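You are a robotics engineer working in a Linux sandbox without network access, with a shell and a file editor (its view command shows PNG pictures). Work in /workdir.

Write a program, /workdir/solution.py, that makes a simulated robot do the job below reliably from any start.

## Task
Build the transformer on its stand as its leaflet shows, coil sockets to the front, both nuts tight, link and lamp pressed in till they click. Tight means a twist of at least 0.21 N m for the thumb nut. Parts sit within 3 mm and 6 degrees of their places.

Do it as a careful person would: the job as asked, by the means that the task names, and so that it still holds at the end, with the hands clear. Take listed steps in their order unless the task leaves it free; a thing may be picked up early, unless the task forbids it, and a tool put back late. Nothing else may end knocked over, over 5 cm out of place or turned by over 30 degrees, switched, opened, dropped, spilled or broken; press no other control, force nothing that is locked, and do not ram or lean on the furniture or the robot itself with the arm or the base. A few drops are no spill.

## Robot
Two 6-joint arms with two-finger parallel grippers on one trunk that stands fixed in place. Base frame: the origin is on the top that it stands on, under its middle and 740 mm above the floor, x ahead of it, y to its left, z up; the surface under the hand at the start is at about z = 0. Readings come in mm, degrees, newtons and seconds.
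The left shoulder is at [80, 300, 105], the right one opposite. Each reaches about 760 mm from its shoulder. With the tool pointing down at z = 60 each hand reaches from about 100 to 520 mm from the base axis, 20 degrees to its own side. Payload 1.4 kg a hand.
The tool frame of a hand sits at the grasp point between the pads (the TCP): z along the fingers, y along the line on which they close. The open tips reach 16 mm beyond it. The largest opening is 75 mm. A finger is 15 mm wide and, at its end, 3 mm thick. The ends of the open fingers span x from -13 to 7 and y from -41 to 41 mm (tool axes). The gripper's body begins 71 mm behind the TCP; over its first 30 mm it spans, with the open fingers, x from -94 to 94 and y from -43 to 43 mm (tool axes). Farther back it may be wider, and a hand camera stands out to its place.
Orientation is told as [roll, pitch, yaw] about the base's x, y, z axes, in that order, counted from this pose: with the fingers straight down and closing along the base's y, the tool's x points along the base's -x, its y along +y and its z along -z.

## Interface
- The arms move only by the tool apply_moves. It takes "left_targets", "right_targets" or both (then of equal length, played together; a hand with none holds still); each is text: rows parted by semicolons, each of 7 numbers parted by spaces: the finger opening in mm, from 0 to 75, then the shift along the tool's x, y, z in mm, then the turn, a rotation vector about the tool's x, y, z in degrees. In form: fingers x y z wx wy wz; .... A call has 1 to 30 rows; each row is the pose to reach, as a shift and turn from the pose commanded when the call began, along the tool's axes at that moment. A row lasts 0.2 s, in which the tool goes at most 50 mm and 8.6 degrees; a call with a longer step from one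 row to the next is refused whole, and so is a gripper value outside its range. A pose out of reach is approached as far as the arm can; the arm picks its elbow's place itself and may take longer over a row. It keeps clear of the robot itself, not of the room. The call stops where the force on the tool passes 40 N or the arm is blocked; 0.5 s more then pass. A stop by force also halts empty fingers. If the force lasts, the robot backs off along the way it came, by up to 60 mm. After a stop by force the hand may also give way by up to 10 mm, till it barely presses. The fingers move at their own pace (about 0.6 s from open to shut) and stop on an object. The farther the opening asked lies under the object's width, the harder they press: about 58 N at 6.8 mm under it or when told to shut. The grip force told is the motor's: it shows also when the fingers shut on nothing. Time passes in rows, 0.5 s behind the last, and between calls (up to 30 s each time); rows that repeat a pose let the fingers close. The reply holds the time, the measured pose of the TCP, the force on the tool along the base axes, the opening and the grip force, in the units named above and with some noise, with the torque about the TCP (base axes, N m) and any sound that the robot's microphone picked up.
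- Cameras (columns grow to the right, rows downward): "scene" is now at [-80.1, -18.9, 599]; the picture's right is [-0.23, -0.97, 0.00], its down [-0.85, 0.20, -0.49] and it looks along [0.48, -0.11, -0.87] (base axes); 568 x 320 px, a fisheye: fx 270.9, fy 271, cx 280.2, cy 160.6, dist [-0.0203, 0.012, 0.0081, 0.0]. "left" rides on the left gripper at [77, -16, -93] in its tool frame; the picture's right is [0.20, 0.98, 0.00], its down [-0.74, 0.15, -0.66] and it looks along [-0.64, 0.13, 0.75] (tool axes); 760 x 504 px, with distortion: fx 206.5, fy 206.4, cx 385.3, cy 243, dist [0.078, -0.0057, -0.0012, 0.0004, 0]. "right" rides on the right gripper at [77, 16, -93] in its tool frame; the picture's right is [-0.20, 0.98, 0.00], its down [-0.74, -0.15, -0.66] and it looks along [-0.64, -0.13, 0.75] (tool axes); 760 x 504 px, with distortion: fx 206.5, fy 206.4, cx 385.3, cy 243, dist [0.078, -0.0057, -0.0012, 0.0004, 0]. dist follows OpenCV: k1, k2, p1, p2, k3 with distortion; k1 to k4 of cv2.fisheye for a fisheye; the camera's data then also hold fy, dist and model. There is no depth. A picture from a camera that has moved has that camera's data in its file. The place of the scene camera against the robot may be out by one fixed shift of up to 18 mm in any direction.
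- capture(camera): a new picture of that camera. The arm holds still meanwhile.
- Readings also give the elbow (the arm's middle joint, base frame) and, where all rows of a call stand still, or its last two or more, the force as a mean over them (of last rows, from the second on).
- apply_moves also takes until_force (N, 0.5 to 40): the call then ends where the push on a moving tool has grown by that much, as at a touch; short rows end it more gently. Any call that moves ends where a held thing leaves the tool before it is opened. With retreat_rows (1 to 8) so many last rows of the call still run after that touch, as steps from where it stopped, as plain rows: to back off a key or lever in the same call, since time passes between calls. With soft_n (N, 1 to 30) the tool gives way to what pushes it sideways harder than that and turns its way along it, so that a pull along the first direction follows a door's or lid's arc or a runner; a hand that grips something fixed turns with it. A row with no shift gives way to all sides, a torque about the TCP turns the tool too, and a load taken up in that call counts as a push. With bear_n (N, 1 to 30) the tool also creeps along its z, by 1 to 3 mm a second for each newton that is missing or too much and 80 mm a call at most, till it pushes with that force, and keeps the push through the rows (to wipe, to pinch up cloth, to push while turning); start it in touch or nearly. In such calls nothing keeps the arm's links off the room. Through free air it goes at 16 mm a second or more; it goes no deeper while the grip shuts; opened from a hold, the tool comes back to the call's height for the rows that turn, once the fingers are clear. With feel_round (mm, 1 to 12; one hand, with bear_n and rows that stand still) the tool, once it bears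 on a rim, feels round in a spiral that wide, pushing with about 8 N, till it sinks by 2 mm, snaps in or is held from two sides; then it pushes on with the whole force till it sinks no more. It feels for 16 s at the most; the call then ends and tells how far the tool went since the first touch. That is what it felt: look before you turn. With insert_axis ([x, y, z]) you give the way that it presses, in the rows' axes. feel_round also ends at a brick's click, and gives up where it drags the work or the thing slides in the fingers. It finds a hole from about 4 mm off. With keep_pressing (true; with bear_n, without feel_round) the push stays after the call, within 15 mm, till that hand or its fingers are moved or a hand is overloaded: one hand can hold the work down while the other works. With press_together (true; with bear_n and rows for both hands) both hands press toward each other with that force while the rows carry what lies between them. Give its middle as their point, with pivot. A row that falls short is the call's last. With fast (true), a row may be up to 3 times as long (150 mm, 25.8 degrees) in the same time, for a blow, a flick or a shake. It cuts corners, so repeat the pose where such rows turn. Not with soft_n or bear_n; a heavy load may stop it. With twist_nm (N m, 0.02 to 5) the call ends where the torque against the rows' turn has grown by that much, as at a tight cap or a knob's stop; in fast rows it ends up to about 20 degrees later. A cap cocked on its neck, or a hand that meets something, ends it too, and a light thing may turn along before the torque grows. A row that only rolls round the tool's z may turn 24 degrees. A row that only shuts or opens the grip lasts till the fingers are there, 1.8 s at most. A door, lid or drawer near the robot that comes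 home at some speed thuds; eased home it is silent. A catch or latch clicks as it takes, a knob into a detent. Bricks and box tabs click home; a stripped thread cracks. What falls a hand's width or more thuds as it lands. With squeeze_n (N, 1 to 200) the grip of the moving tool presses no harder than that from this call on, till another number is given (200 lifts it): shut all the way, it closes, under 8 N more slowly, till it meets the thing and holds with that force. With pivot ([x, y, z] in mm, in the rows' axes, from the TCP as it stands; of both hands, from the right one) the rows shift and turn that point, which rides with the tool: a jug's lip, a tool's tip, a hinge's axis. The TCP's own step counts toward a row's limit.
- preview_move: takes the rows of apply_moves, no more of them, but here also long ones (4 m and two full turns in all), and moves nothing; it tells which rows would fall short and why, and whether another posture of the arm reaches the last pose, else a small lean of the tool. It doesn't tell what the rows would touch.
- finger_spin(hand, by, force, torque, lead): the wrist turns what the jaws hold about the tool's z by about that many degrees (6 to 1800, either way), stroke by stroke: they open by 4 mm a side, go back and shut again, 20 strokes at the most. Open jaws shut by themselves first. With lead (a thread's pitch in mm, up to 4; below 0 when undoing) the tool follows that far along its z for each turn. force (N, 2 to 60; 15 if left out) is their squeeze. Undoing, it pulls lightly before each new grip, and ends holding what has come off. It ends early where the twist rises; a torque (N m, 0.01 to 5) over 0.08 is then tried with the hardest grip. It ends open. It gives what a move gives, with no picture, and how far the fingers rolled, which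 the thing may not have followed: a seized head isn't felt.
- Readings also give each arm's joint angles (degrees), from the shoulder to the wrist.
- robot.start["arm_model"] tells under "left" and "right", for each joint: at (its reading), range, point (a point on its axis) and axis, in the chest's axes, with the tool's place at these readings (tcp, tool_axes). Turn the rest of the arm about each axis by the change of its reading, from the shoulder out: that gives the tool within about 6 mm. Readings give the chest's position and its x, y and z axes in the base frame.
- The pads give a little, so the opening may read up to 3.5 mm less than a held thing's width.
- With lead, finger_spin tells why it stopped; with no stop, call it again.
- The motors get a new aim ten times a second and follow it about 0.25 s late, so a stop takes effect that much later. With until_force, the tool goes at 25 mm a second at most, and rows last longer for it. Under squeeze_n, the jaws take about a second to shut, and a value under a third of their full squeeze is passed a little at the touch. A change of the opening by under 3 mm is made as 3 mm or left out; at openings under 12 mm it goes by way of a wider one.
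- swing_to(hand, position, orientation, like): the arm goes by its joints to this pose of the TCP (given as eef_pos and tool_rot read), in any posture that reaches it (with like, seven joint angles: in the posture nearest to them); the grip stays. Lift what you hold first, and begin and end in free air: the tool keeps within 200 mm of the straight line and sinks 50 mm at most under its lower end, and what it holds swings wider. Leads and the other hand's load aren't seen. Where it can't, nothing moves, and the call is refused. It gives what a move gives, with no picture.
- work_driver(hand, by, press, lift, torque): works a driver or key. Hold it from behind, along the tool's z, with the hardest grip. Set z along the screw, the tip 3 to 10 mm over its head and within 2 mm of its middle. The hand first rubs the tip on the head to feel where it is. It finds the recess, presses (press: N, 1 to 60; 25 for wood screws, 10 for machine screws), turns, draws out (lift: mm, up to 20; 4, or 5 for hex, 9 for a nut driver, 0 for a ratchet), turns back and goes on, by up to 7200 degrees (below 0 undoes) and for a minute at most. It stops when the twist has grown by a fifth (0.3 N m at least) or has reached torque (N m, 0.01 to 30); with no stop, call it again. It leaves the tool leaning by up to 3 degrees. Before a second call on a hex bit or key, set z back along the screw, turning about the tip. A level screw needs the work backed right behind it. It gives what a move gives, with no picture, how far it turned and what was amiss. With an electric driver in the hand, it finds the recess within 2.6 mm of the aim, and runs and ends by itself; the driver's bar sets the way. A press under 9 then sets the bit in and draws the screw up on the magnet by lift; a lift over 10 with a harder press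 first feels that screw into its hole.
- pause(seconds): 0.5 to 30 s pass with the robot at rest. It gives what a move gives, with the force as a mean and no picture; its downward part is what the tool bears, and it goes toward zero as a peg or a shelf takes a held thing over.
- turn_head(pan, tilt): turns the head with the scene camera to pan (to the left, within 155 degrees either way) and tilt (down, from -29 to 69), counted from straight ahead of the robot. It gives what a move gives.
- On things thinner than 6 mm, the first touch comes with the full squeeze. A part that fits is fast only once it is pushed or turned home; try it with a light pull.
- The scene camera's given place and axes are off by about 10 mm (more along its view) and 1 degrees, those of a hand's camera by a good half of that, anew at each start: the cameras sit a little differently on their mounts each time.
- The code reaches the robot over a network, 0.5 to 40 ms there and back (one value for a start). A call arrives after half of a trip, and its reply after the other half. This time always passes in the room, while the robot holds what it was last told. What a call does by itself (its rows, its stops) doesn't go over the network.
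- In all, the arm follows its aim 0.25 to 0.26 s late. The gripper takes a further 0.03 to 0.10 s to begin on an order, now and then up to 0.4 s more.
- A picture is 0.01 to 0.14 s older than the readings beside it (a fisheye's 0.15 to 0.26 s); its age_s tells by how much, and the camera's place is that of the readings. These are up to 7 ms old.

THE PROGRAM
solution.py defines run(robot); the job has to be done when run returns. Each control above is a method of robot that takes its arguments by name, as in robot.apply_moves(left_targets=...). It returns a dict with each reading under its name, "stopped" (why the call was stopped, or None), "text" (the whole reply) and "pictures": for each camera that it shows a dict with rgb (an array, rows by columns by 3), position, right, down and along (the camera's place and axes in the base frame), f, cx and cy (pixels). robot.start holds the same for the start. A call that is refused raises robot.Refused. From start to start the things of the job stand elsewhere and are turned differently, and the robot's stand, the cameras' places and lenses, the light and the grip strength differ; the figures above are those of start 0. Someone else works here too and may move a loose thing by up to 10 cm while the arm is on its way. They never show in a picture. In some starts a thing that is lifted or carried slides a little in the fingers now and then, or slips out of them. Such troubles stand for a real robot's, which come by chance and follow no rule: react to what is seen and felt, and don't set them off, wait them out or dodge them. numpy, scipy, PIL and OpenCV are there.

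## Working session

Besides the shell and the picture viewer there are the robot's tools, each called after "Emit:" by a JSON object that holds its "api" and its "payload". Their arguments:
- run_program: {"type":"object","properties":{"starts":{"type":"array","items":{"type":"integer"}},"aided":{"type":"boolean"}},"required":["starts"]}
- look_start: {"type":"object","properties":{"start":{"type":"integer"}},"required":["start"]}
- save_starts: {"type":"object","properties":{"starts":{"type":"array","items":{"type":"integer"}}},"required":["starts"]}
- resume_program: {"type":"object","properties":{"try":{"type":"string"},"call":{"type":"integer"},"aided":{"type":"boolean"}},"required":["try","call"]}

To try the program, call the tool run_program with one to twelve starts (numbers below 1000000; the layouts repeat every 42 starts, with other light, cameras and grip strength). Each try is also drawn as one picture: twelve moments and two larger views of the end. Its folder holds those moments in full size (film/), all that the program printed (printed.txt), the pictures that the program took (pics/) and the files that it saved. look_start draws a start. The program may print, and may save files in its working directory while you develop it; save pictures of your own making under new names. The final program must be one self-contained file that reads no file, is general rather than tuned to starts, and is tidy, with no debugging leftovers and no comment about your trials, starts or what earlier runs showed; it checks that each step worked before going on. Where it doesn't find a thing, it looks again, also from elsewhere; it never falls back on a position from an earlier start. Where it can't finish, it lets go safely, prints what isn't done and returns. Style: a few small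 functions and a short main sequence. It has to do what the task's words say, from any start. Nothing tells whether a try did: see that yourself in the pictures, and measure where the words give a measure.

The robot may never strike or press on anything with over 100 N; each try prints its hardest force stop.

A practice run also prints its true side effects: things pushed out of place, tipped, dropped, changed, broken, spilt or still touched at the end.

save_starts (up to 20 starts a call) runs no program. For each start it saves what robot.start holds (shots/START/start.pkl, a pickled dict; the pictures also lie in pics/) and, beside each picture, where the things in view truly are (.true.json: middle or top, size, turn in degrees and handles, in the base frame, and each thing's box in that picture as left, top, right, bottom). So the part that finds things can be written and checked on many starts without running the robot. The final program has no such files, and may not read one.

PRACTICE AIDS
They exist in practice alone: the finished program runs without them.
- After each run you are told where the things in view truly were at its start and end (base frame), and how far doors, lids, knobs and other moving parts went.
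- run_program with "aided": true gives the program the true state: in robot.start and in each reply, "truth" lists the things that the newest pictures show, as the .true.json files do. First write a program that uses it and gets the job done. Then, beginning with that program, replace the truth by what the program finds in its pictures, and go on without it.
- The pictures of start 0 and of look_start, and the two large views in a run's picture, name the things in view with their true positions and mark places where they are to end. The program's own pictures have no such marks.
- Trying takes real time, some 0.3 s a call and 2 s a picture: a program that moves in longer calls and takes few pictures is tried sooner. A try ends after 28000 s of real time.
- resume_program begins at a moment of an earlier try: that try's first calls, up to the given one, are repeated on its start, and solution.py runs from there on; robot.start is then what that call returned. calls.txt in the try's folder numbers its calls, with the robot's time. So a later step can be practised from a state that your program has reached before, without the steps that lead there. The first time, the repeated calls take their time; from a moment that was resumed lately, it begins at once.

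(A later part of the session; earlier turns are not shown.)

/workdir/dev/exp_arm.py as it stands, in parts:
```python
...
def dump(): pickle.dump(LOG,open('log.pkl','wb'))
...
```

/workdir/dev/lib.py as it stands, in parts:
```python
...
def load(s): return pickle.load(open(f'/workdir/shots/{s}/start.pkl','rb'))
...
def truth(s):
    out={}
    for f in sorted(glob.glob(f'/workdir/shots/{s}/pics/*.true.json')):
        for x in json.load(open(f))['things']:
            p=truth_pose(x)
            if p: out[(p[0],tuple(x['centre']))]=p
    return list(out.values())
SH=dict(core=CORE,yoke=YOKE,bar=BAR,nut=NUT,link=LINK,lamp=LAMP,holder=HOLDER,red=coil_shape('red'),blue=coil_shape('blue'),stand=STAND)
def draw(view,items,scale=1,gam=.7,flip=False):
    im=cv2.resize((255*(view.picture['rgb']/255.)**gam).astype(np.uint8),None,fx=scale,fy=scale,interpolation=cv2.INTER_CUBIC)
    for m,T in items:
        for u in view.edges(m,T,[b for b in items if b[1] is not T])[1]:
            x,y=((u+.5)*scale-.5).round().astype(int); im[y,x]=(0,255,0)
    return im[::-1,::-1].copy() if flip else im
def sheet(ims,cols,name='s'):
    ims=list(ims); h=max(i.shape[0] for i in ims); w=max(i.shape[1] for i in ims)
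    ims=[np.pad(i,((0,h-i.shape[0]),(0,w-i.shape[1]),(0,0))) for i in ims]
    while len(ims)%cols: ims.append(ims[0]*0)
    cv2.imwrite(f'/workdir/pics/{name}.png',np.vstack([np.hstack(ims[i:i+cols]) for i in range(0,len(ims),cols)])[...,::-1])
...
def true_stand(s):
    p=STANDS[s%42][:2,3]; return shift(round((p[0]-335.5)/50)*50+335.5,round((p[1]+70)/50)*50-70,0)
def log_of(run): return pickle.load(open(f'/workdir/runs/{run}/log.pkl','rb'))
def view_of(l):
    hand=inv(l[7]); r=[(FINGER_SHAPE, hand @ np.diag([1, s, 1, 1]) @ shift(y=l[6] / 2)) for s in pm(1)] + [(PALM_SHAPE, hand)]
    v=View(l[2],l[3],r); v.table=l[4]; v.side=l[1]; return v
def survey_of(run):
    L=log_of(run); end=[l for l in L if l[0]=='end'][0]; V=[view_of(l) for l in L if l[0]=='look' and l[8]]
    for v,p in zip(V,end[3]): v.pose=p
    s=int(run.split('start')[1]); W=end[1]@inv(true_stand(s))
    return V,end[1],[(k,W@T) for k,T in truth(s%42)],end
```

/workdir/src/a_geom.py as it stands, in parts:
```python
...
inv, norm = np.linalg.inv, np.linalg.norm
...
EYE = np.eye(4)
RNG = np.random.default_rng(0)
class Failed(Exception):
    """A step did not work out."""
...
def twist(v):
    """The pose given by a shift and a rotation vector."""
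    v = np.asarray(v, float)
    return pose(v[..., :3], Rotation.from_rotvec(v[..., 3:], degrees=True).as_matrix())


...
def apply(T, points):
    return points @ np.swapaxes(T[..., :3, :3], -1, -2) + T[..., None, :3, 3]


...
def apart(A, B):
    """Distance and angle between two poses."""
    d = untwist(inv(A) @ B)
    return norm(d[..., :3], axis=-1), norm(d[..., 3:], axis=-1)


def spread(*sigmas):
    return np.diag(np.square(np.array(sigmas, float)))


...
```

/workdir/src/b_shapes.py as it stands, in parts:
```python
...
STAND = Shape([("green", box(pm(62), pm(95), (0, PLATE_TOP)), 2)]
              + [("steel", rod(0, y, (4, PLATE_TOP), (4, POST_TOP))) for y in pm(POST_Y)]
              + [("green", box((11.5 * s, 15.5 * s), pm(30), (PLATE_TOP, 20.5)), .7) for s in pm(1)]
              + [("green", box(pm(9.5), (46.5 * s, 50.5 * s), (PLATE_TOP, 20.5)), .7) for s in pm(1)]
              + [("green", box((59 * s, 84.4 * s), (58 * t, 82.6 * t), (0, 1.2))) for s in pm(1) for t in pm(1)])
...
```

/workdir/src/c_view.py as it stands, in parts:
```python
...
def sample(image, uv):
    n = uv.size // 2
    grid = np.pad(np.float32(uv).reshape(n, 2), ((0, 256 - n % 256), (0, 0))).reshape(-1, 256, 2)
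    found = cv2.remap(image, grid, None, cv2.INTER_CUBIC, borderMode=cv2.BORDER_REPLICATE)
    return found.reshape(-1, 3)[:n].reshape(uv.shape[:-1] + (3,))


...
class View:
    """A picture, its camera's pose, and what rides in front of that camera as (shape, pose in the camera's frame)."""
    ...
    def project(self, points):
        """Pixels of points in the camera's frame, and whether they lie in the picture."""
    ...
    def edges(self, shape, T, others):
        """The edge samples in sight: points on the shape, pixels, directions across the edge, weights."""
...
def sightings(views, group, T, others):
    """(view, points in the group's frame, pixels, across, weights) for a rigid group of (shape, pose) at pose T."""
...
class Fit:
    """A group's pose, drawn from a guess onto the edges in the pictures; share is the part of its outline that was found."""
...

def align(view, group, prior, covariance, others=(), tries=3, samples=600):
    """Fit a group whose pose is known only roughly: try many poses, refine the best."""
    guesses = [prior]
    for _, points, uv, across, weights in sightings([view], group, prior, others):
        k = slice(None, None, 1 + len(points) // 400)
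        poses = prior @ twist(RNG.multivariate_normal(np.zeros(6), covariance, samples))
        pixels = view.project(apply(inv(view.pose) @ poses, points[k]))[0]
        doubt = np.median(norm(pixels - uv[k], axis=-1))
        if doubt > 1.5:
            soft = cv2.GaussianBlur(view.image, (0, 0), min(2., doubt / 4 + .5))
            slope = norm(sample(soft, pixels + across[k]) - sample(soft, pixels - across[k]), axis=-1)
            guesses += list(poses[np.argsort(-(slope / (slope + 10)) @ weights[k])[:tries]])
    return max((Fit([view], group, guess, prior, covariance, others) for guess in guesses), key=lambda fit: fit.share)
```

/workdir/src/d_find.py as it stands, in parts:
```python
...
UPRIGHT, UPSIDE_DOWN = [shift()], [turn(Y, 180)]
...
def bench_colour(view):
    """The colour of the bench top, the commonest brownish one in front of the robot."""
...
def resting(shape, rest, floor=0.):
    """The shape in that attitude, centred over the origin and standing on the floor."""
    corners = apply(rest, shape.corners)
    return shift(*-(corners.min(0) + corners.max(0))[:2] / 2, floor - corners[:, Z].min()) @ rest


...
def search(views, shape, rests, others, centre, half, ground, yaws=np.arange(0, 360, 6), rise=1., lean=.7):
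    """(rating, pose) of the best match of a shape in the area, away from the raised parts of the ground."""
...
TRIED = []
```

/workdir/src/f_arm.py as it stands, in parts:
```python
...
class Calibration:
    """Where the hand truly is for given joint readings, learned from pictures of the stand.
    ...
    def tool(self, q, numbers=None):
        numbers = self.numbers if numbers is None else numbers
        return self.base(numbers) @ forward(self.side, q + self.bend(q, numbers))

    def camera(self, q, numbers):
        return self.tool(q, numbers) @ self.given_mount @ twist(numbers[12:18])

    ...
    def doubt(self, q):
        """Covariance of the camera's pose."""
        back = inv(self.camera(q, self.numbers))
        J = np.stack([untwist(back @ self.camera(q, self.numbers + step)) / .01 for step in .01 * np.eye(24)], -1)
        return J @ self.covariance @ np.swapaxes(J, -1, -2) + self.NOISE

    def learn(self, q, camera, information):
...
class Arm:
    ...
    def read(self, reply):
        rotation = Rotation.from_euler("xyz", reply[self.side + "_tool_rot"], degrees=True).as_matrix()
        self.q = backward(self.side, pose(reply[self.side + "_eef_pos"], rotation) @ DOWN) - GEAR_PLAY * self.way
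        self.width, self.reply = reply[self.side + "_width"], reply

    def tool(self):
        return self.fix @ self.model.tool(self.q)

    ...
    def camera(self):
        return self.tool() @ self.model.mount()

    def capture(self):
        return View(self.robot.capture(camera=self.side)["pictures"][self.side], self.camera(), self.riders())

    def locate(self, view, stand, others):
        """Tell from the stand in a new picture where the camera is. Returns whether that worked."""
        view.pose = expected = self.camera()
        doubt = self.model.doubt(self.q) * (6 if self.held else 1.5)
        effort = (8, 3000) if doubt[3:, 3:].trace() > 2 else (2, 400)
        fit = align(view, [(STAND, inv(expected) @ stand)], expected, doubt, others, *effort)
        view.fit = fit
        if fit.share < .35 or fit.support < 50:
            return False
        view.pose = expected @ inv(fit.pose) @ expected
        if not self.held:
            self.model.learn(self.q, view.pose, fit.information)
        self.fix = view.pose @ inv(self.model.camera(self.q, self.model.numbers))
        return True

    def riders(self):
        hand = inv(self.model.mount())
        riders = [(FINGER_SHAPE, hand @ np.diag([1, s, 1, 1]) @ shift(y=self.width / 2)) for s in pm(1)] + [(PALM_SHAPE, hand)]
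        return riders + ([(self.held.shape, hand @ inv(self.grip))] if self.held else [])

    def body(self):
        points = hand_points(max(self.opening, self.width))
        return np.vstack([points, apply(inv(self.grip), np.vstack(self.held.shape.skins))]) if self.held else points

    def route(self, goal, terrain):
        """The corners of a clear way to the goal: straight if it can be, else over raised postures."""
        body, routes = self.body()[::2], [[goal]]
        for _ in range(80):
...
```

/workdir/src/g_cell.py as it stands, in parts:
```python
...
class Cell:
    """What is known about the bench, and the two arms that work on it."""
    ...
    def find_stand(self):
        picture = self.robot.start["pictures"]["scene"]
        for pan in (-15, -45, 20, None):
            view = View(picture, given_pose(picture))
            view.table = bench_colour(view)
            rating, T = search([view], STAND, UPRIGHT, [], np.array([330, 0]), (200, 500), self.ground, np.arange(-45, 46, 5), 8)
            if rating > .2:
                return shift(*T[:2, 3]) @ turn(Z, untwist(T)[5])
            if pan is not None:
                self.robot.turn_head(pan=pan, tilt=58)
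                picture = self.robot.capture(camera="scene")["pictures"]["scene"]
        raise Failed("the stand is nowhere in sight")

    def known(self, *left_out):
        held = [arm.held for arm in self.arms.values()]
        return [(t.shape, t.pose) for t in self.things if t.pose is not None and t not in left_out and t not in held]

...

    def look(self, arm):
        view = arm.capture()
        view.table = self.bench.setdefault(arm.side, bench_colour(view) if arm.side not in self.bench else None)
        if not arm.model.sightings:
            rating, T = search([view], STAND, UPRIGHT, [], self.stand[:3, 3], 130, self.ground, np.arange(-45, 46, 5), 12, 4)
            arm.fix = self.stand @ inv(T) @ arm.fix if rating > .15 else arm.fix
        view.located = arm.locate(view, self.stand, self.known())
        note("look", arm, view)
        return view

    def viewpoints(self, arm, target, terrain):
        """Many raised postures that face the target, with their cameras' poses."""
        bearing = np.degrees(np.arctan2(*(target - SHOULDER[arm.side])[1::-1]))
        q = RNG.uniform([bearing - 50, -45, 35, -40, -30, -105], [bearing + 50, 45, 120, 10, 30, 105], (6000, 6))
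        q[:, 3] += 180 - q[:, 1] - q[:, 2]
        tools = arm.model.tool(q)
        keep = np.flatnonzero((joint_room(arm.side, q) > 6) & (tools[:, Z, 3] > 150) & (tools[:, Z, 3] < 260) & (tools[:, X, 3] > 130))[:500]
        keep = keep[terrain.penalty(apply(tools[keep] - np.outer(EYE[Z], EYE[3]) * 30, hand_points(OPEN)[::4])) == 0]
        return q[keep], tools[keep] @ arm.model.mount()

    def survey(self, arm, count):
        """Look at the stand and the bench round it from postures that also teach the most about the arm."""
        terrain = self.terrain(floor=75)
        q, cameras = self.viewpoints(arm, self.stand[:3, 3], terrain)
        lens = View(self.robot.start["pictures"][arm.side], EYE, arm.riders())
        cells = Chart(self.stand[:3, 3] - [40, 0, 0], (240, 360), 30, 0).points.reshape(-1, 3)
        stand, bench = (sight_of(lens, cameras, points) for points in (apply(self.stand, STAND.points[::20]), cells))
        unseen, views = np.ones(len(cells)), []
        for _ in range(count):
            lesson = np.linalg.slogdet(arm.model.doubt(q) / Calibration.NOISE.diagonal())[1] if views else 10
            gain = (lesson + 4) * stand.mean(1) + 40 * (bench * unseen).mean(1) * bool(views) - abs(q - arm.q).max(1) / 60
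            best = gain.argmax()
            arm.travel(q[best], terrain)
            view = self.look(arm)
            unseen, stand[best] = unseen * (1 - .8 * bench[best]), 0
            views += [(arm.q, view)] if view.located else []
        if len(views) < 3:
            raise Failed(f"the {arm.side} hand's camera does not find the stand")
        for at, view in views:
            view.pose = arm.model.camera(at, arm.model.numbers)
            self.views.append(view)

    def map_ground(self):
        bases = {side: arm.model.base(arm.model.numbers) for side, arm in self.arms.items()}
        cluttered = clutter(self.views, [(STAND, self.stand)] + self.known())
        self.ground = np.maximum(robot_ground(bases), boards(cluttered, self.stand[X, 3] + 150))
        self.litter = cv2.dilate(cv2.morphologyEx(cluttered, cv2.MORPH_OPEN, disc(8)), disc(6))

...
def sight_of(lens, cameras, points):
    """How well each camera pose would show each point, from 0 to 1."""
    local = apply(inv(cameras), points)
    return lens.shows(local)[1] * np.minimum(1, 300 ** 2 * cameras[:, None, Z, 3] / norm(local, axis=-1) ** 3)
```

Emit:
{"api": "run_program", "payload": {"starts": [5,6,21,31,36,18], "aided": true}}

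```text
start 5: the program ran to its end; ended at 80 s after 34 calls; force stops 0; side effects: none; picture: runs/009_start5/film.png
truly, at the start (base frame, mm): iron core middle [359.0, 177.0, 35.0], turned -86.0 degrees; red coil middle [178.0, -118.0, 23.0], turned -60.0 degrees; blue coil middle [247.0, 72.0, 23.0], turned -75.0 degrees; iron yoke middle [527.0, -309.0, 10.0], turned -16.0 degrees; clamp bar middle [460.0, -163.0, 6.0], turned -106.0 degrees; thumb nut middle [470.0, -18.0, 8.0], turned 28.0 degrees; thumb nut middle [173.0, -214.0, 8.0], turned -139.0 degrees; yellow bridging link middle [352.0, -232.0, 24.0], turned -88.0 degrees; white lamp block middle [215.0, -356.0, 8.0], turned 123.0 degrees; green patch lead middle [368.0, 267.0, 3.0]; small beech holder middle [353.0, -263.0, 10.0], turned -88.0 degrees; red patch lead middle [368.0, 345.0, 3.0]; green banana plug middle [261.0, 287.0, 6.0], turned -90.0 degrees; red banana plug middle [261.0, 325.0, 6.0], turned -90.0 degrees; green banana plug middle [261.0, 247.0, 6.0], turned -90.0 degrees; red banana plug middle [261.0, 365.0, 6.0], turned -90.0 degrees
truly, at the end (base frame, mm): iron core middle [359.0, 177.0, 35.0], turned -86.0 degrees; red coil middle [178.0, -118.0, 23.0], turned -60.0 degrees; blue coil middle [247.0, 72.0, 23.0], turned -75.0 degrees; iron yoke middle [527.0, -309.0, 10.0], turned -16.0 degrees; clamp bar middle [460.0, -163.0, 6.0], turned -106.0 degrees; thumb nut middle [470.0, -18.0, 8.0], turned 28.0 degrees; thumb nut middle [173.0, -214.0, 8.0], turned -139.0 degrees; yellow bridging link middle [352.0, -232.0, 24.0], turned -88.0 degrees; white lamp block middle [215.0, -356.0, 8.0], turned 123.0 degrees; three keycap middle [234.0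, -494.0, 7.0], turned -67.0 degrees; five keycap middle [235.0, -441.0, 7.0], turned -114.0 degrees; equals keycap middle [288.0, -496.0, 7.0], turned -62.0 degrees; minus keycap middle [288.0, -438.0, 7.0], turned -70.0 degrees; six keycap middle [338.0, -496.0, 7.0], turned -94.0 degrees; seven keycap middle [337.0, -438.0, 7.0], turned -69.0 degrees; kit calculator case middle [340.0, -630.0, 18.0], turned -90.0 degrees
[0.43 0.69 0.65 0.55 0.74 0.75 0.59 0.68]
[0.68 0.62 0.69 0.72 0.54 0.61 0.72]

start 6: the program ran to its end; ended at 95 s after 35 calls; force stops 0; side effects: none; picture: runs/009_start6/film.png
truly, at the start (base frame, mm): iron core middle [393.0, -17.0, 35.0], turned 65.0 degrees; blue coil middle [162.0, -142.0, 23.0], turned -85.0 degrees; iron yoke middle [473.0, -459.0, 10.0], turned 57.0 degrees; clamp bar middle [474.0, -294.0, 6.0], turned -100.0 degrees; thumb nut middle [474.0, -146.0, 8.0], turned 54.0 degrees; thumb nut middle [121.0, -476.0, 8.0], turned 61.0 degrees; yellow bridging link middle [387.0, -418.0, 24.0], turned -94.0 degrees; white lamp block middle [175.0, -528.0, 8.0], turned 0.0 degrees; small beech holder middle [385.0, -449.0, 10.0], turned -94.0 degrees; red patch lead middle [368.0, 145.0, 3.0]; red banana plug middle [261.0, 165.0, 6.0], turned -90.0 degrees; transformer leaflet middle [621.0, -243.0, 133.0], turned -89.0 degrees; half adder chart middle [629.0, 310.0, 133.0], turned -90.0 degrees; red banana plug middle [261.0, 125.0, 6.0], turned -90.0 degrees; green patch lead middle [368.0, 67.0, 3.0]; green banana plug middle [261.0, 87.0, 6.0], turned -90.0 degrees
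truly, at the end (base frame, mm): iron core middle [393.0, -17.0, 35.0], turned 65.0 degrees; red coil middle [204.0, -390.0, 23.0], turned -118.0 degrees; blue coil middle [162.0, -142.0, 23.0], turned -85.0 degrees; iron yoke middle [473.0, -459.0, 10.0], turned 57.0 degrees; clamp bar middle [474.0, -294.0, 6.0], turned -100.0 degrees; thumb nut middle [474.0, -146.0, 8.0], turned 54.0 degrees; thumb nut middle [121.0, -476.0, 8.0], turned 61.0 degrees; yellow bridging link middle [387.0, -418.0, 24.0], turned -94.0 degrees; white lamp block middle [175.0, -528.0, 8.0], turned 0.0 degrees; five keycap middle [235.0, -641.0, 7.0], turned -114.0 degrees; minus keycap middle [288.0, -638.0, 7.0], turned -70.0 degrees; three keycap middle [234.0, -694.0, 7.0], turned -67.0 degrees; seven keycap middle [337.0, -638.0, 7.0], turned -69.0 degrees; equals keycap middle [288.0, -696.0, 7.0], turned -62.0 degrees; small beech holder middle [385.0, -449.0, 10.0], turned -94.0 degrees; six keycap middle [338.0, -696.0, 7.0], turned -94.0 degrees
[0.71 0.74 0.7  0.71 0.72 0.72 0.75 0.73]
[0.47 0.4  0.46 0.61 0.6  0.42 0.42]

start 21: the program ran to its end; ended at 85 s after 35 calls; force stops 0; side effects: none; picture: runs/009_start21/film.png
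truly, at the start (base frame, mm): iron core middle [105.0, 7.0, 35.0], turned -60.0 degrees; red coil middle [262.0, -239.0, 23.0], turned -91.0 degrees; blue coil middle [195.0, 39.0, 23.0], turned 10.0 degrees; iron yoke middle [471.0, -342.0, 10.0], turned 179.0 degrees; clamp bar middle [472.0, -150.0, 6.0], turned 92.0 degrees; thumb nut middle [308.0, 132.0, 8.0], turned 17.0 degrees; thumb nut middle [284.0, -299.0, 8.0], turned 84.0 degrees; yellow bridging link middle [332.0, -219.0, 6.0], turned -178.0 degrees; white lamp block middle [182.0, -196.0, 8.0], turned 84.0 degrees; green patch lead middle [368.0, 267.0, 3.0]; small beech holder middle [380.0, -255.0, 10.0], turned -90.0 degrees; red patch lead middle [368.0, 345.0, 3.0]; green banana plug middle [261.0, 287.0, 6.0], turned -90.0 degrees; red banana plug middle [261.0, 325.0, 6.0], turned -90.0 degrees; green banana plug middle [261.0, 247.0, 6.0], turned -90.0 degrees; red banana plug middle [261.0, 365.0, 6.0], turned -90.0 degrees
truly, at the end (base frame, mm): iron core middle [105.0, 7.0, 35.0], turned -60.0 degrees; red coil middle [262.0, -239.0, 23.0], turned -91.0 degrees; blue coil middle [195.0, 39.0, 23.0], turned 10.0 degrees; iron yoke middle [471.0, -342.0, 10.0], turned 179.0 degrees; clamp bar middle [472.0, -150.0, 6.0], turned 92.0 degrees; thumb nut middle [308.0, 132.0, 8.0], turned 17.0 degrees; thumb nut middle [284.0, -299.0, 8.0], turned 84.0 degrees; yellow bridging link middle [332.0, -219.0, 6.0], turned -178.0 degrees; white lamp block middle [182.0, -196.0, 8.0], turned 84.0 degrees; three keycap middle [234.0, -494.0, 7.0], turned -67.0 degrees; five keycap middle [235.0, -441.0, 7.0], turned -114.0 degrees; equals keycap middle [288.0, -496.0, 7.0], turned -62.0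 degrees; minus keycap middle [288.0, -438.0, 7.0], turned -70.0 degrees; six keycap middle [338.0, -496.0, 7.0], turned -94.0 degrees; kit calculator case middle [340.0, -630.0, 18.0], turned -90.0 degrees; seven keycap middle [337.0, -438.0, 7.0], turned -69.0 degrees
[0.68 0.58 0.55 0.57 0.72 0.75 0.6  0.65]
[0.54 0.62 0.56 0.58 0.58 0.48 0.64]

start 31: the program ran to its end; ended at 91 s after 36 calls; force stops 0; side effects: none; picture: runs/009_start31/film.png
truly, at the start (base frame, mm): iron core middle [268.0, 191.0, 35.0], turned -4.0 degrees; red coil middle [198.0, -208.0, 23.0], turned 57.0 degrees; blue coil middle [166.0, 12.0, 23.0], turned -133.0 degrees; iron yoke middle [316.0, -354.0, 10.0], turned -101.0 degrees; clamp bar middle [471.0, -72.0, 6.0], turned -90.0 degrees; thumb nut middle [467.0, 51.0, 8.0], turned -100.0 degrees; thumb nut middle [292.0, -197.0, 8.0], turned 92.0 degrees; yellow bridging link middle [418.0, -215.0, 24.0], turned -88.0 degrees; white lamp block middle [413.0, -346.0, 8.0], turned -17.0 degrees; green patch lead middle [368.0, 267.0, 3.0]; small beech holder middle [419.0, -246.0, 10.0], turned -88.0 degrees; red patch lead middle [368.0, 345.0, 3.0]; green banana plug middle [261.0, 287.0, 6.0], turned -90.0 degrees; red banana plug middle [261.0, 325.0, 6.0], turned -90.0 degrees; green banana plug middle [261.0, 247.0, 6.0], turned -90.0 degrees; red banana plug middle [261.0, 365.0, 6.0], turned -90.0 degrees
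truly, at the end (base frame, mm): iron core middle [268.0, 191.0, 35.0], turned -4.0 degrees; red coil middle [198.0, -208.0, 23.0], turned 57.0 degrees; blue coil middle [166.0, 12.0, 23.0], turned -133.0 degrees; iron yoke middle [316.0, -354.0, 10.0], turned -101.0 degrees; clamp bar middle [471.0, -72.0, 6.0], turned -90.0 degrees; thumb nut middle [467.0, 51.0, 8.0], turned -100.0 degrees; thumb nut middle [292.0, -197.0, 8.0], turned 92.0 degrees; yellow bridging link middle [418.0, -215.0, 24.0], turned -88.0 degrees; white lamp block middle [413.0, -346.0, 8.0], turned -17.0 degrees; three keycap middle [234.0, -494.0, 7.0], turned -67.0 degrees; five keycap middle [235.0, -441.0, 7.0], turned -114.0 degrees; equals keycap middle [288.0, -496.0, 7.0], turned -62.0 degrees; minus keycap middle [288.0, -438.0, 7.0], turned -70.0 degrees; six keycap middle [338.0, -496.0, 7.0], turned -94.0 degrees; kit calculator case middle [340.0, -630.0, 18.0], turned -90.0 degrees; red banana plug middle [261.0, 365.0, 6.0], turned -90.0 degrees
[0.54 0.63 0.57 0.58 0.72 0.76 0.57 0.59]
[0.57 0.61 0.48 0.65 0.51 0.6  0.61]

start 36: the program ran to its end; ended at 93 s after 36 calls; force stops 0; side effects: none; picture: runs/009_start36/film.png
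truly, at the start (base frame, mm): iron core middle [414.0, -4.0, 35.0], turned -175.0 degrees; red coil middle [187.0, -333.0, 23.0], turned -77.0 degrees; blue coil middle [257.0, -53.0, 23.0], turned 84.0 degrees; iron yoke middle [474.0, -418.0, 10.0], turned -140.0 degrees; clamp bar middle [473.0, -188.0, 6.0], turned -100.0 degrees; thumb nut middle [357.0, -123.0, 8.0], turned 96.0 degrees; thumb nut middle [279.0, -455.0, 8.0], turned 153.0 degrees; yellow bridging link middle [348.0, -440.0, 24.0], turned -77.0 degrees; white lamp block middle [95.0, -445.0, 8.0], turned -151.0 degrees; five keycap middle [235.0, -641.0, 7.0], turned -114.0 degrees; three keycap middle [234.0, -694.0, 7.0], turned -67.0 degrees; minus keycap middle [288.0, -638.0, 7.0], turned -70.0 degrees; equals keycap middle [288.0, -696.0, 7.0], turned -62.0 degrees; seven keycap middle [337.0, -638.0, 7.0], turned -69.0 degrees; red patch lead middle [368.0, 145.0, 3.0]; six keycap middle [338.0, -696.0, 7.0], turned -94.0 degrees
truly, at the end (base frame, mm): iron core middle [414.0, -4.0, 35.0], turned -175.0 degrees; red coil middle [187.0, -333.0, 23.0], turned -77.0 degrees; blue coil middle [257.0, -53.0, 23.0], turned 84.0 degrees; iron yoke middle [474.0, -418.0, 10.0], turned -140.0 degrees; clamp bar middle [473.0, -188.0, 6.0], turned -100.0 degrees; thumb nut middle [357.0, -123.0, 8.0], turned 96.0 degrees; thumb nut middle [279.0, -455.0, 8.0], turned 153.0 degrees; yellow bridging link middle [348.0, -440.0, 24.0], turned -77.0 degrees; white lamp block middle [95.0, -445.0, 8.0], turned -151.0 degrees; five keycap middle [235.0, -641.0, 7.0], turned -114.0 degrees; minus keycap middle [288.0, -638.0, 7.0], turned -70.0 degrees; small beech holder middle [355.0, -470.0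, 10.0], turned -77.0 degrees; three keycap middle [234.0, -694.0, 7.0], turned -67.0 degrees; seven keycap middle [337.0, -638.0, 7.0], turned -69.0 degrees; equals keycap middle [288.0, -696.0, 7.0], turned -62.0 degrees; six keycap middle [338.0, -696.0, 7.0], turned -94.0 degrees
[0.76 0.67 0.72 0.69 0.64 0.7  0.71 0.68]
[0.6  0.57 0.58 0.65 0.65 0.57 0.63]

start 18: the program ran to its end; ended at 87 s after 34 calls; force stops 0; side effects: none; picture: runs/009_start18/film.png
truly, at the start (base frame, mm): iron core middle [423.0, 78.0, 35.0], turned -20.0 degrees; red coil middle [188.0, -270.0, 23.0], turned -83.0 degrees; blue coil middle [282.0, 39.0, 23.0], turned -59.0 degrees; iron yoke middle [184.0, -172.0, 10.0], turned 56.0 degrees; clamp bar middle [483.0, -264.0, 6.0], turned -80.0 degrees; thumb nut middle [375.0, 13.0, 8.0], turned -67.0 degrees; yellow bridging link middle [299.0, -376.0, 6.0], turned -19.0 degrees; white lamp block middle [390.0, -281.0, 8.0], turned 92.0 degrees; red patch lead middle [368.0, 245.0, 3.0]; small beech holder middle [380.0, -355.0, 10.0], turned -90.0 degrees; green patch lead middle [368.0, 167.0, 3.0]; red banana plug middle [261.0, 265.0, 6.0], turned -90.0 degrees; red banana plug middle [261.0, 225.0, 6.0], turned -90.0 degrees; green banana plug middle [261.0, 187.0, 6.0], turned -90.0 degrees; green banana plug middle [261.0, 147.0, 6.0], turned -90.0 degrees; half adder chart middle [629.0, 410.0, 133.0], turned -90.0 degrees
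truly, at the end (base frame, mm): iron core middle [423.0, 78.0, 35.0], turned -20.0 degrees; red coil middle [188.0, -270.0, 23.0], turned -83.0 degrees; blue coil middle [282.0, 39.0, 23.0], turned -59.0 degrees; iron yoke middle [184.0, -172.0, 10.0], turned 56.0 degrees; clamp bar middle [483.0, -264.0, 6.0], turned -80.0 degrees; thumb nut middle [375.0, 13.0, 8.0], turned -67.0 degrees; thumb nut middle [219.0, -387.0, 8.0], turned -93.0 degrees; yellow bridging link middle [299.0, -376.0, 6.0], turned -19.0 degrees; white lamp block middle [390.0, -281.0, 8.0], turned 92.0 degrees; five keycap middle [235.0, -541.0, 7.0], turned -114.0 degrees; three keycap middle [234.0, -594.0, 7.0], turned -67.0 degrees; minus keycap middle [288.0, -538.0, 7.0], turned -70.0 degrees; equals keycap middle [288.0, -596.0, 7.0], turned -62.0 degrees; seven keycap middle [337.0, -538.0, 7.0], turned -69.0 degrees; six keycap middle [338.0, -596.0, 7.0], turned -94.0 degrees; zero keycap middle [391.0, -541.0, 7.0], turned -120.0 degrees
[0.68 0.67 0.61 0.53 0.66 0.67 0.64 0.71]
[0.4  0.56 0.59 0.31 0.38 0.25 0.24]
```

```bash
cd /workdir/dev; python u7.py $(cd ../runs; ls -d 009*)
```

```text
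009_start18
   holder 0.41/0.00, red 0.47/0.00, blue 0.30/0.00, core 0.26/0.09 BAD [ 4.84 -2.5  -0.12] 1, yoke 0.29/0.11 BAD [-270.94  383.91    0.05] -34, bar 0.33/0.29, link 0.43/0.00, nut 0.36/0.22 BAD [157.6  398.88  -0.05] 0, nut 0.22/0.00, lamp 0.26/0.08 33
009_start21
   holder 0.45/0.00, red 0.61/0.00, blue 0.62/0.00, core 0.26/0.13 BAD [  20.11 -247.13    0.94] 30, yoke 0.66/0.00, bar 0.40/0.00, link 0.36/0.00, nut 0.51/0.00, nut 0.54/0.00, lamp 0.26/0.04 31
009_start31
   holder 0.45/0.00, red 0.52/0.00, blue 0.60/0.00, core 0.63/0.10, yoke 0.62/0.00, bar 0.37/0.00, link 0.81/0.00, nut 0.59/0.00, nut 0.49/0.00, lamp 0.22/0.04 30
009_start36
   holder 0.36/0.00 ?, red 0.48/0.00, blue 0.64/0.00, core 0.53/0.00, yoke 0.76/0.00, bar 0.39/0.00, link 0.78/0.34, nut 0.63/0.00, nut 0.70/0.00, lamp 0.28/0.21 BAD [-451.37 -583.16   -0.09] 117 27
009_start5
   holder 0.35/0.00, red 0.61/0.00, blue 0.74/0.00, core 0.41/0.17, yoke 0.62/0.00, bar 0.23/0.22, link 0.10/0.01 BAD [ 2.36 -6.46  0.92] 47, nut 0.57/0.00, nut 0.52/0.00, lamp 0.11/0.11 BAD [-250.83  130.41   -0.28] 108 32
009_start6
   holder 0.33/0.00, red 0.39/0.00 ?, blue 0.35/0.00, core 0.24/0.16, yoke 0.76/0.00, bar 0.28/0.27, link 0.74/0.00, nut 0.33/0.05 BAD [-5.19  2.2  -0.21] 0, nut 0.05/0.00 BAD [ -4.36 -11.25   0.11] 0, lamp 0.11/0.07 BAD [-419.09 -634.17    0.47] -178 37
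```

```bash
cd /workdir/dev; cat > u11.py <<'E'
from lib import *
run=sys.argv[1]; L=[l for l in log_of(run) if l[0]=='look']; V,S,tr,end=survey_of(run)
for k in end[2]: print(k,end[2][k][0].round(1))
ims=[]
for i in [int(a) for a in sys.argv[2].split(',')]:
    v=view_of(L[i]); im=draw(v,[(STAND,S)]+[(SH[k],T) for k,T in tr],flip=True); cv2.putText(im,f'{i} {L[i][9]:.2f} {L[i][10]:.0f}',(5,25),0,.7,(255,255,0),2); ims.append(im)
sheet(ims,2)
E
python u11.py 009_start6 0 >/dev/null; python u11.py 009_start6 0; python u11.py 009_start18 8,9,11,13
```

```text
right [-19.3   9.8   2.   -0.4  -1.1  -1.2  -0.2   0.5  -0.1  -1.4  -1.9  -0.4   1.1   0.6  -0.1   0.1  -0.4  -0.4  -0.    0.1   0.1   0.3   0.6  -0. ]
left [-26.6   8.5   8.5   1.9  -1.9  -0.1  -0.    0.4   0.   -4.    1.1  -1.2  -4.2  -6.7  -7.    0.1  -0.1  -0.    0.    0.   -0.    0.1   0.6  -0. ]
right [10.3  2.9 -0.1 -0.3 -1.1 -0.5 -0.1  0.4  0.1 -0.5 -0.9  3.2 -2.6 -2.2  9.7 -0.4 -0.1  0.1  0.   0.   0.1  0.3  0.6 -0. ]
left [28.1 18.4 -5.7  1.5 -1.4 -0.5 -0.1  0.1  0.2  2.9 -0.8 -0.4  9.7 -3.8 -1.5 -1.4 -0.8 -0.9  0.   0.   0.1  0.5  0.7 -0. ]
```

View /workdir/pics/s.png

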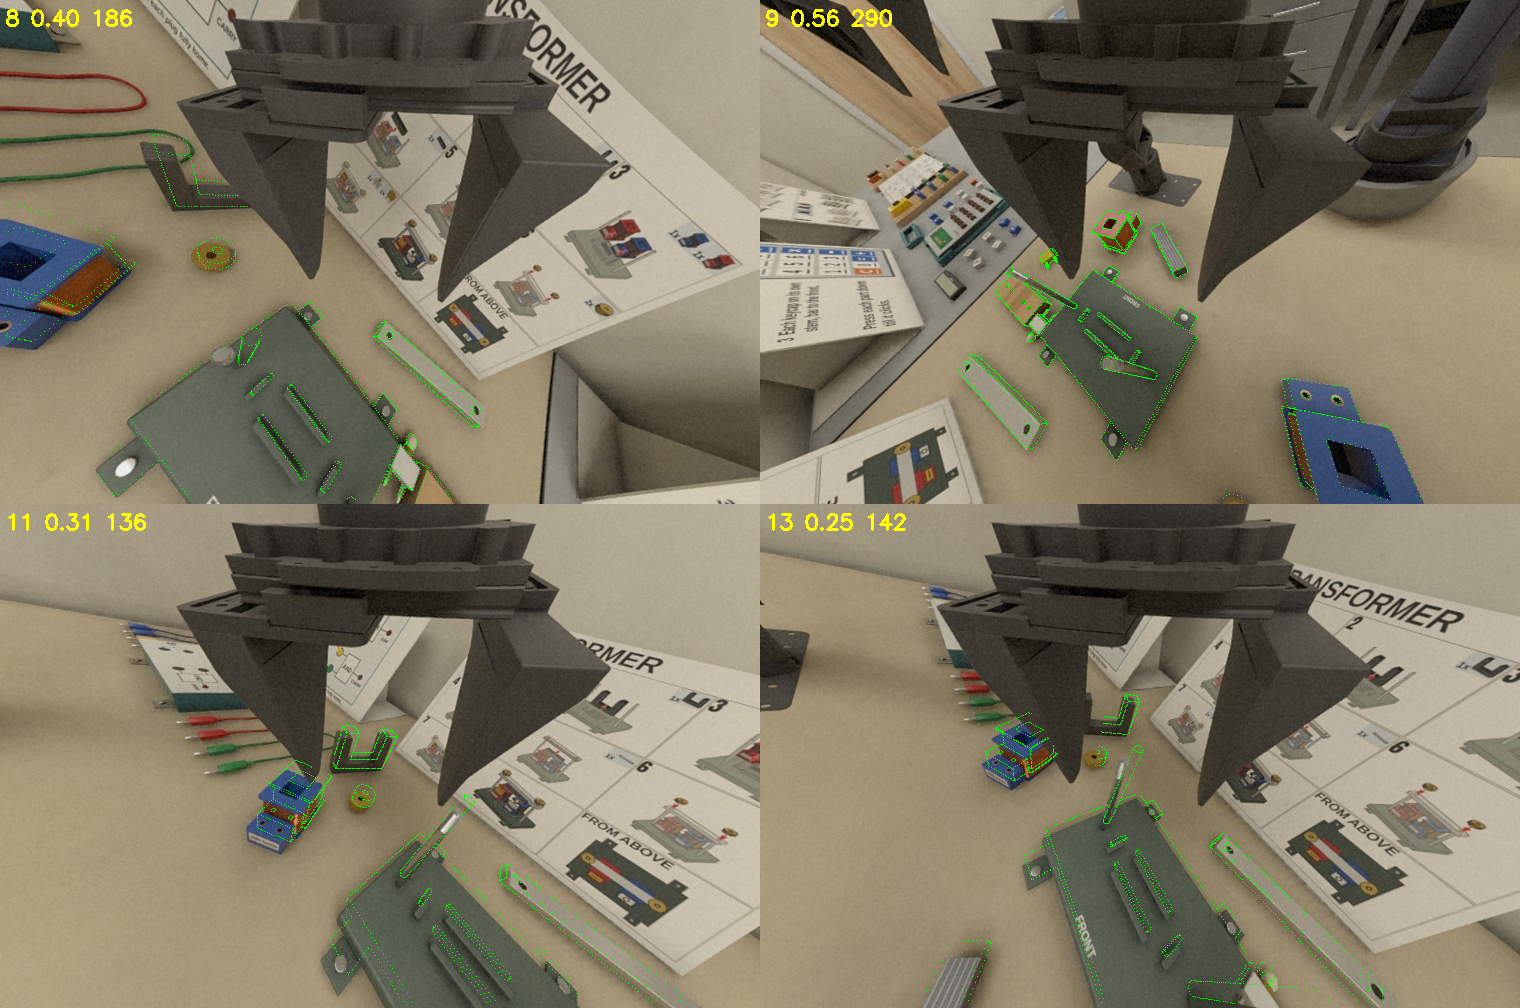

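```bash
cd /workdir/src
python - <<'E'
s=open('c_view.py').read()
a=s.index('def align(')
s=s[:a]+'''def promising(view, group, centre, covariance, others, count, samples):
    """Of many random poses about the centre, those that lay the outline best on edges."""
    for _, points, uv, across, weights in sightings([view], group, centre, others):
        k = slice(None, None, 1 + len(points) // 400)
        poses = centre @ twist(RNG.multivariate_normal(np.zeros(6), covariance, samples))
        pixels = view.project(apply(inv(view.pose) @ poses, points[k]))[0]
        doubt = np.median(norm(pixels - uv[k], axis=-1))
        if doubt > 1.5:
            gap = min(3., doubt / 8 + .7)
            soft = cv2.GaussianBlur(view.image, (0, 0), gap)
            slope = norm(sample(soft, pixels + gap * across[k]) - sample(soft, pixels - gap * across[k]), axis=-1)
            return list(poses[np.argsort(-(slope / (slope + 25)) @ weights[k])[:count]])
    return []


def align(view, group, prior, covariance, others=(), rounds=1):
    """Fit a group whose pose is known only roughly. Further rounds try out what the best fit leaves loose."""
    fits, centre, doubt = [Fit([view], group, prior, prior, covariance, others)], prior, covariance
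    for _ in range(rounds):
        guesses = promising(view, group, centre, doubt, others, 1 + rounds, 200 + 300 * rounds ** 2)
        fits += [Fit([view], group, guess, prior, covariance, others, (12, 8, 5, 3, 2, 2)[3 - rounds:]) for guess in guesses]
        best = max(fits, key=lambda fit: fit.share)
        centre, doubt = best.pose, inv(best.information / (8 * best.support + 1) + inv(covariance))
    return max(fits, key=lambda fit: fit.share)
'''
open('c_view.py','w').write(s)
E
cd ../dev; cat > u12.py <<'E'
from lib import *
rng=np.random.default_rng(1); res=[]; t0=time.time()
for run in sys.argv[2:]:
    L=[l for l in log_of(run) if l[0]=='look']; V,S,tr,end=survey_of(run)
    for l in L[:8]:
        if l[9]<.5: continue
        v=view_of(l); C=v.pose; cal=Calibration(l[1],l[7]); cal.covariance=spread(*np.r_[10,10,cal.SIGMA[2:]]); D=cal.doubt(l[5])
        for k in range(2):
            E=C@twist(rng.multivariate_normal(np.zeros(6),D)); v.pose=E
            f=align(v,[(STAND,inv(E)@S)],E,D*1.5,[],int(sys.argv[1])); d=apart(C,E@inv(f.pose)@E); res.append((d[0],d[1],f.share,l[9],f.support))
res=np.array(res); bad=(res[:,0]>3)|(res[:,1]>.7); print(len(res),bad.sum(),(time.time()-t0)/len(res)); print(res[bad])
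E
python u12.py 3 009_start18 009_start5 009_start31 009_start21 009_start6
```

```text
78 12 1.6097147709284074
[[  3.91   0.78   0.73   0.69 364.11]
 [  3.73   0.74   0.73   0.69 362.78]
 [  6.9    1.     0.64   0.55 286.26]
 [  7.27   0.96   0.64   0.55 286.06]
 [  8.83   1.78   0.71   0.54 421.  ]
 [  8.76   1.77   0.71   0.54 418.24]
 [  3.69   0.68   0.63   0.58 402.92]
 [  3.76   0.7    0.63   0.58 402.75]
 [  3.63   0.67   0.81   0.72 429.06]
 [  3.61   0.67   0.81   0.72 430.22]
 [ 95.84  12.6    0.3    0.7  119.48]
 [ 70.38  13.69   0.36   0.72 134.26]]
```

```bash
cd /workdir/src
python - <<'E'
s=open('f_arm.py').read()
a=s.index('    def capture(self):'); b=s.index('    def riders(self):')
s=s[:a]+'''    def capture(self):
        view = View(self.robot.capture(camera=self.side)["pictures"][self.side], self.camera(), self.riders())
        view.joints = self.q
        return view

    def locate(self, view, stand, others, doubt, rounds):
        """Tell from the stand in a picture where the camera was. Returns whether that worked."""
        fit = align(view, [(STAND, inv(view.pose) @ stand)], view.pose, doubt, others, rounds)
        view.fit = fit
        if fit.share < .42 or fit.support < 60:
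            return False
        view.pose = view.pose @ inv(fit.pose) @ view.pose
        if not self.held:
            self.model.learn(view.joints, view.pose, fit.information / 2)
        self.fix = view.pose @ inv(self.model.camera(view.joints))
        return True

    def calibrate(self, views, stand):
        """Go over the first pictures again, now that all of them tell roughly where each was taken."""
        for _ in range(2):
            for view in views:
                view.pose = self.model.camera(view.joints)
            self.model.sightings = []
            views = [view for view in views if self.locate(view, stand, [], spread(5, 5, 5, 1, 1, 1), 2)]
        for view in views:
            view.pose = self.model.camera(view.joints)
        self.fix = EYE
        return views

'''+s[b:]
s=s.replace('''    def camera(self, q, numbers):
        return self.tool(q, numbers)''','''    def camera(self, q, numbers=None):
        numbers = self.numbers if numbers is None else numbers
        return self.tool(q, numbers)''').replace("inv(self.camera(q, self.numbers))","inv(self.camera(q))")
open('f_arm.py','w').write(s)
s=open('g_cell.py').read()
a=s.index('    def look(self, arm):'); b=s.index('    def viewpoints(')
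s=s[:a]+'''    def look(self, arm, rounds=1):
        view = arm.capture()
        view.table = self.bench[arm.side] = self.bench[arm.side] if arm.side in self.bench else bench_colour(view)
        if not arm.model.sightings:
            rating, T = search([view], STAND, UPRIGHT, [], self.stand[:3, 3], 130, self.ground, np.arange(-45, 46, 5), 12, 4)
            view.pose = self.stand @ inv(T) @ view.pose if rating > .15 else view.pose
        view.located = arm.locate(view, self.stand, self.known(), arm.model.doubt(arm.q) * (6 if arm.held else 2 * rounds), rounds)
        note("look", arm, view)
        return view

'''+s[b:]
s=s.replace('''            view = self.look(arm)
            unseen, stand[best] = unseen * (1 - .8 * bench[best]), 0
            views += [(arm.q, view)] if view.located else []
        if len(views) < 3:
            raise Failed(f"the {arm.side} hand's camera does not find the stand")
        for at, view in views:
            view.pose = arm.model.camera(at, arm.model.numbers)
            self.views.append(view)
''','''            views.append(self.look(arm, 3))
            unseen, stand[best] = unseen * (1 - .8 * bench[best]), 0
        views = arm.calibrate(views, self.stand)
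        if len(views) < 4:
            raise Failed(f"the {arm.side} hand's camera does not find the stand")
        self.views += views
''')
s=s.replace('''        stand, bench = (sight_of(lens, cameras, points) for points in (apply(self.stand, STAND.points[::20]), cells))''',
'''        stand, bench = (sight_of(lens, cameras, points) for points in (apply(self.stand, STAND.corners), cells))
        stand = stand.mean(1) ** .5 * (stand > 0).mean(1) ** 3''').replace("(lesson + 4) * stand.mean(1)","(lesson + 4) * stand")
s=s.replace("if views else 10","if views else 30")
open('g_cell.py','w').write(s)
E
cd ../dev; cat > u7.py <<'E'
from lib import *
def note(*a): pass
import lib; lib.note=note
def replay(run):
    L=[l for l in log_of(run) if l[0]=='look']; s=int(run.split('start')[1])
    class R: start=load(s%42)
    c=Cell(R); c.stand=[l for l in log_of(run) if l[0]=='end'][0][1]
    for side,a in c.arms.items():
        vs=[]
        for l in L:
            if l[1]==side:
                R.capture=lambda camera:{'pictures':{camera:l[2]}}; a.q=l[5]; vs.append(c.look(a,3))
        first=np.array([v.fit.share for v in vs]); vs=a.calibrate(vs,c.stand); c.views+=vs
        print(' ',side,first,np.array([v.fit.share for v in vs]),a.model.numbers[[0,1,2,3,4,5,12,13,14]].round(1))
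    W=c.stand@inv(true_stand(s))
    return c,[(k,W@T) for k,T in truth(s%42)]
for run in sys.argv[1:]:
    print(run); t0=time.time(); c,tr=replay(run); V=c.views; S=c.stand
    pickle.dump(([(v.picture,v.pose,v.table) for v in V],),open('/dev/null','wb'))
    c.map_ground(); out=[]; E=[]
    for t in c.things:
        rests=[resting(t.shape,r) for r in t.rests]+([resting(t.shape,EYE,5)] if t.name=='link' else []); TRIED.clear()
        r,T=search(V,t.shape,rests,[(STAND,S)]+c.known(),S[:3,3]-[30,0,0],(290,400),c.ground)
        if T is None: print(t.name,'none'); continue
        t.pose=T; key=[k for k in SH if k in t.name.split()][0]
        m=apply(T,t.shape.middle[None])[0]; e=[(apply(G,t.shape.middle[None])[0]-m,G) for k,G in tr if k==key]
        rival=max([x[0] for x in TRIED if norm(x[1]-m)>25]+[0])
        if not e: out.append(f'{key} {r:.2f}/{rival:.2f} ?'); continue
        d,G=min(e,key=lambda e:norm(e[0])); a=(np.degrees(np.arctan2(*G[1::-1,1])-np.arctan2(*T[1::-1,1]))+180)%360-180
        a=0 if key=='nut' else a if key in('red','blue','lamp') or key=='link' and m[2]<10 else (a+90)%180-90
        out.append(f'{key} {r:.2f}/{rival:.2f}'+(f' BAD {d.round()} {a:.0f}' if norm(d)>3 or abs(a)>3 else '')); E.append(norm(d))
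    print('  ',', '.join(out),round(np.median(E),1),round(time.time()-t0))
E
export OMP_NUM_THREADS=1 OPENBLAS_NUM_THREADS=1; (python u7.py 009_start18 009_start6 009_start5 > o1.txt 2>&1 &  python u7.py 009_start21 009_start36 008_start1 > o2.txt 2>&1; wait); cat o1.txt o2.txt
```

```text
009_start18
  right [0.68 0.67 0.62 0.54 0.66 0.67 0.64 0.71] [0.69 0.67 0.62 0.54 0.66 0.67 0.65 0.71] [10.3  2.8  0.1 -0.3 -1.2 -0.5 -2.6 -2.3  9.7]
  left [0.32 0.56 0.63 0.61 0.68 0.6  0.59] [0.57 0.56 0.63 0.61 0.67 0.6  0.6 ] [36.4  9.3 -0.3  1.1 -0.3 -0.5  1.5  0.1  6.2]
   holder 0.41/0.00, red 0.47/0.00, blue 0.53/0.00, core 0.53/0.03, yoke 0.27/0.17 BAD [-270.  380.   -0.] -34, bar 0.39/0.00, link 0.42/0.00, nut 0.40/0.00, nut 0.34/0.00 BAD [158. 399.   0.] 0, lamp 0.26/0.10 1.0 81
009_start6
  right [0.72 0.73 0.71 0.71 0.72 0.73 0.75 0.74] [0.71 0.73 0.71 0.71 0.72 0.72 0.75 0.74] [-19.1   9.9   1.7  -0.3  -1.2  -1.2   1.1   0.4  -0.3]
  left [0.31 0.57 0.72 0.76 0.71 0.63 0.61] [0.7  0.57 0.72 0.76 0.72 0.63 0.61] [-24.3  12.5   3.    0.5  -0.8   0.   -1.1  -5.8  -6.3]
   holder 0.34/0.00, red 0.70/0.00 ?, blue 0.52/0.00, core 0.38/0.16, yoke 0.77/0.00, bar 0.27/0.23, link 0.82/0.19, nut 0.51/0.00, nut 0.32/0.00, lamp 0.12/0.11 BAD [-427. -633.    0.] -128 1.0 71
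009_start5
  right [0.43 0.35 0.41 0.35 0.37 0.39 0.33 0.32] [0.44] [-135.6  -46.2    0.3    0.2   -0.5    1.5   -6.    -5.5   -7.2]
  left [0.28 0.62 0.69 0.72 0.54 0.61 0.73] [0.69 0.62 0.69 0.71 0.53 0.61 0.73] [39.8 16.5 -0.9  0.4 -0.5 -0.1  2.2 -1.3 -0.5]
red coil none
second nut none
   holder 0.28/0.00, blue 0.73/0.00, core 0.25/0.17, yoke 0.67/0.00, bar 0.27/0.25, link 0.77/0.02, nut 0.59/0.00, lamp 0.07/0.06 BAD [-250.  111.   -0.] 111 1.0 67
009_start21
  right [0.68 0.58 0.54 0.58 0.72 0.75 0.6  0.65] [0.68 0.58 0.54 0.59 0.72 0.75 0.6  0.66] [-0.3 16.8 -0.8 -0.1 -1.   0.1 -2.7  3.  -5.7]
  left [0.6  0.62 0.56 0.58 0.58 0.49 0.65] [0.6  0.62 0.56 0.58 0.58 0.49 0.65] [-0.4 11.   1.1  0.4 -0.5  0.6  0.8  3.7  5.1]
   holder 0.44/0.00, red 0.64/0.00, blue 0.62/0.00, core 0.26/0.13 BAD [  20. -240.    1.] 30, yoke 0.65/0.00, bar 0.40/0.00, link 0.37/0.00, nut 0.52/0.00, nut 0.54/0.00, lamp 0.26/0.04 0.9 78
009_start36
  right [0.76 0.67 0.73 0.69 0.63 0.68 0.72 0.67] [0.76 0.67 0.73 0.69 0.63 0.68 0.73 0.66] [ 12.  -19.9   1.   -0.2  -1.   -0.4   2.4  -0.6  -9.8]
  left [0.41 0.57 0.58 0.66 0.65 0.57 0.64] [0.6  0.57 0.58 0.66 0.65 0.56 0.64] [  1.9 -16.6   0.8   0.5  -0.7   0.2  -1.1  -0.8   8.7]
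   holder 0.36/0.00 ?, red 0.49/0.00, blue 0.66/0.00, core 0.52/0.00, yoke 0.75/0.00, bar 0.36/0.00, link 0.78/0.24, nut 0.61/0.00, nut 0.69/0.00, lamp 0.26/0.23 BAD [-447. -582.    0.] -173 1.1 68
008_start1
  right [0.34 0.53 0.59 0.62 0.54 0.63 0.53 0.55] [0.58 0.53 0.59 0.62 0.54 0.62 0.53 0.55] [ 32.9 -12.9   2.8   0.3  -0.5  -0.2  -0.3  -2.7  -6.4]
  left [0.41 0.24 0.31 0.61 0.58 0.54 0.61] [0.51 0.54 0.5  0.61 0.58 0.54 0.6 ] [ 24.2 -18.7   0.5   0.4  -0.7  -0.   -2.6  -4.1  -8.5]
   holder 0.38/0.00 ?, red 0.51/0.00, blue 0.49/0.02, core 0.50/0.00, yoke 0.58/0.00, bar 0.40/0.29 BAD [-81. -69.  -1.] -2, link 0.79/0.01, nut 0.56/0.00, nut 0.55/0.00, lamp 0.25/0.12 0.9 71
```

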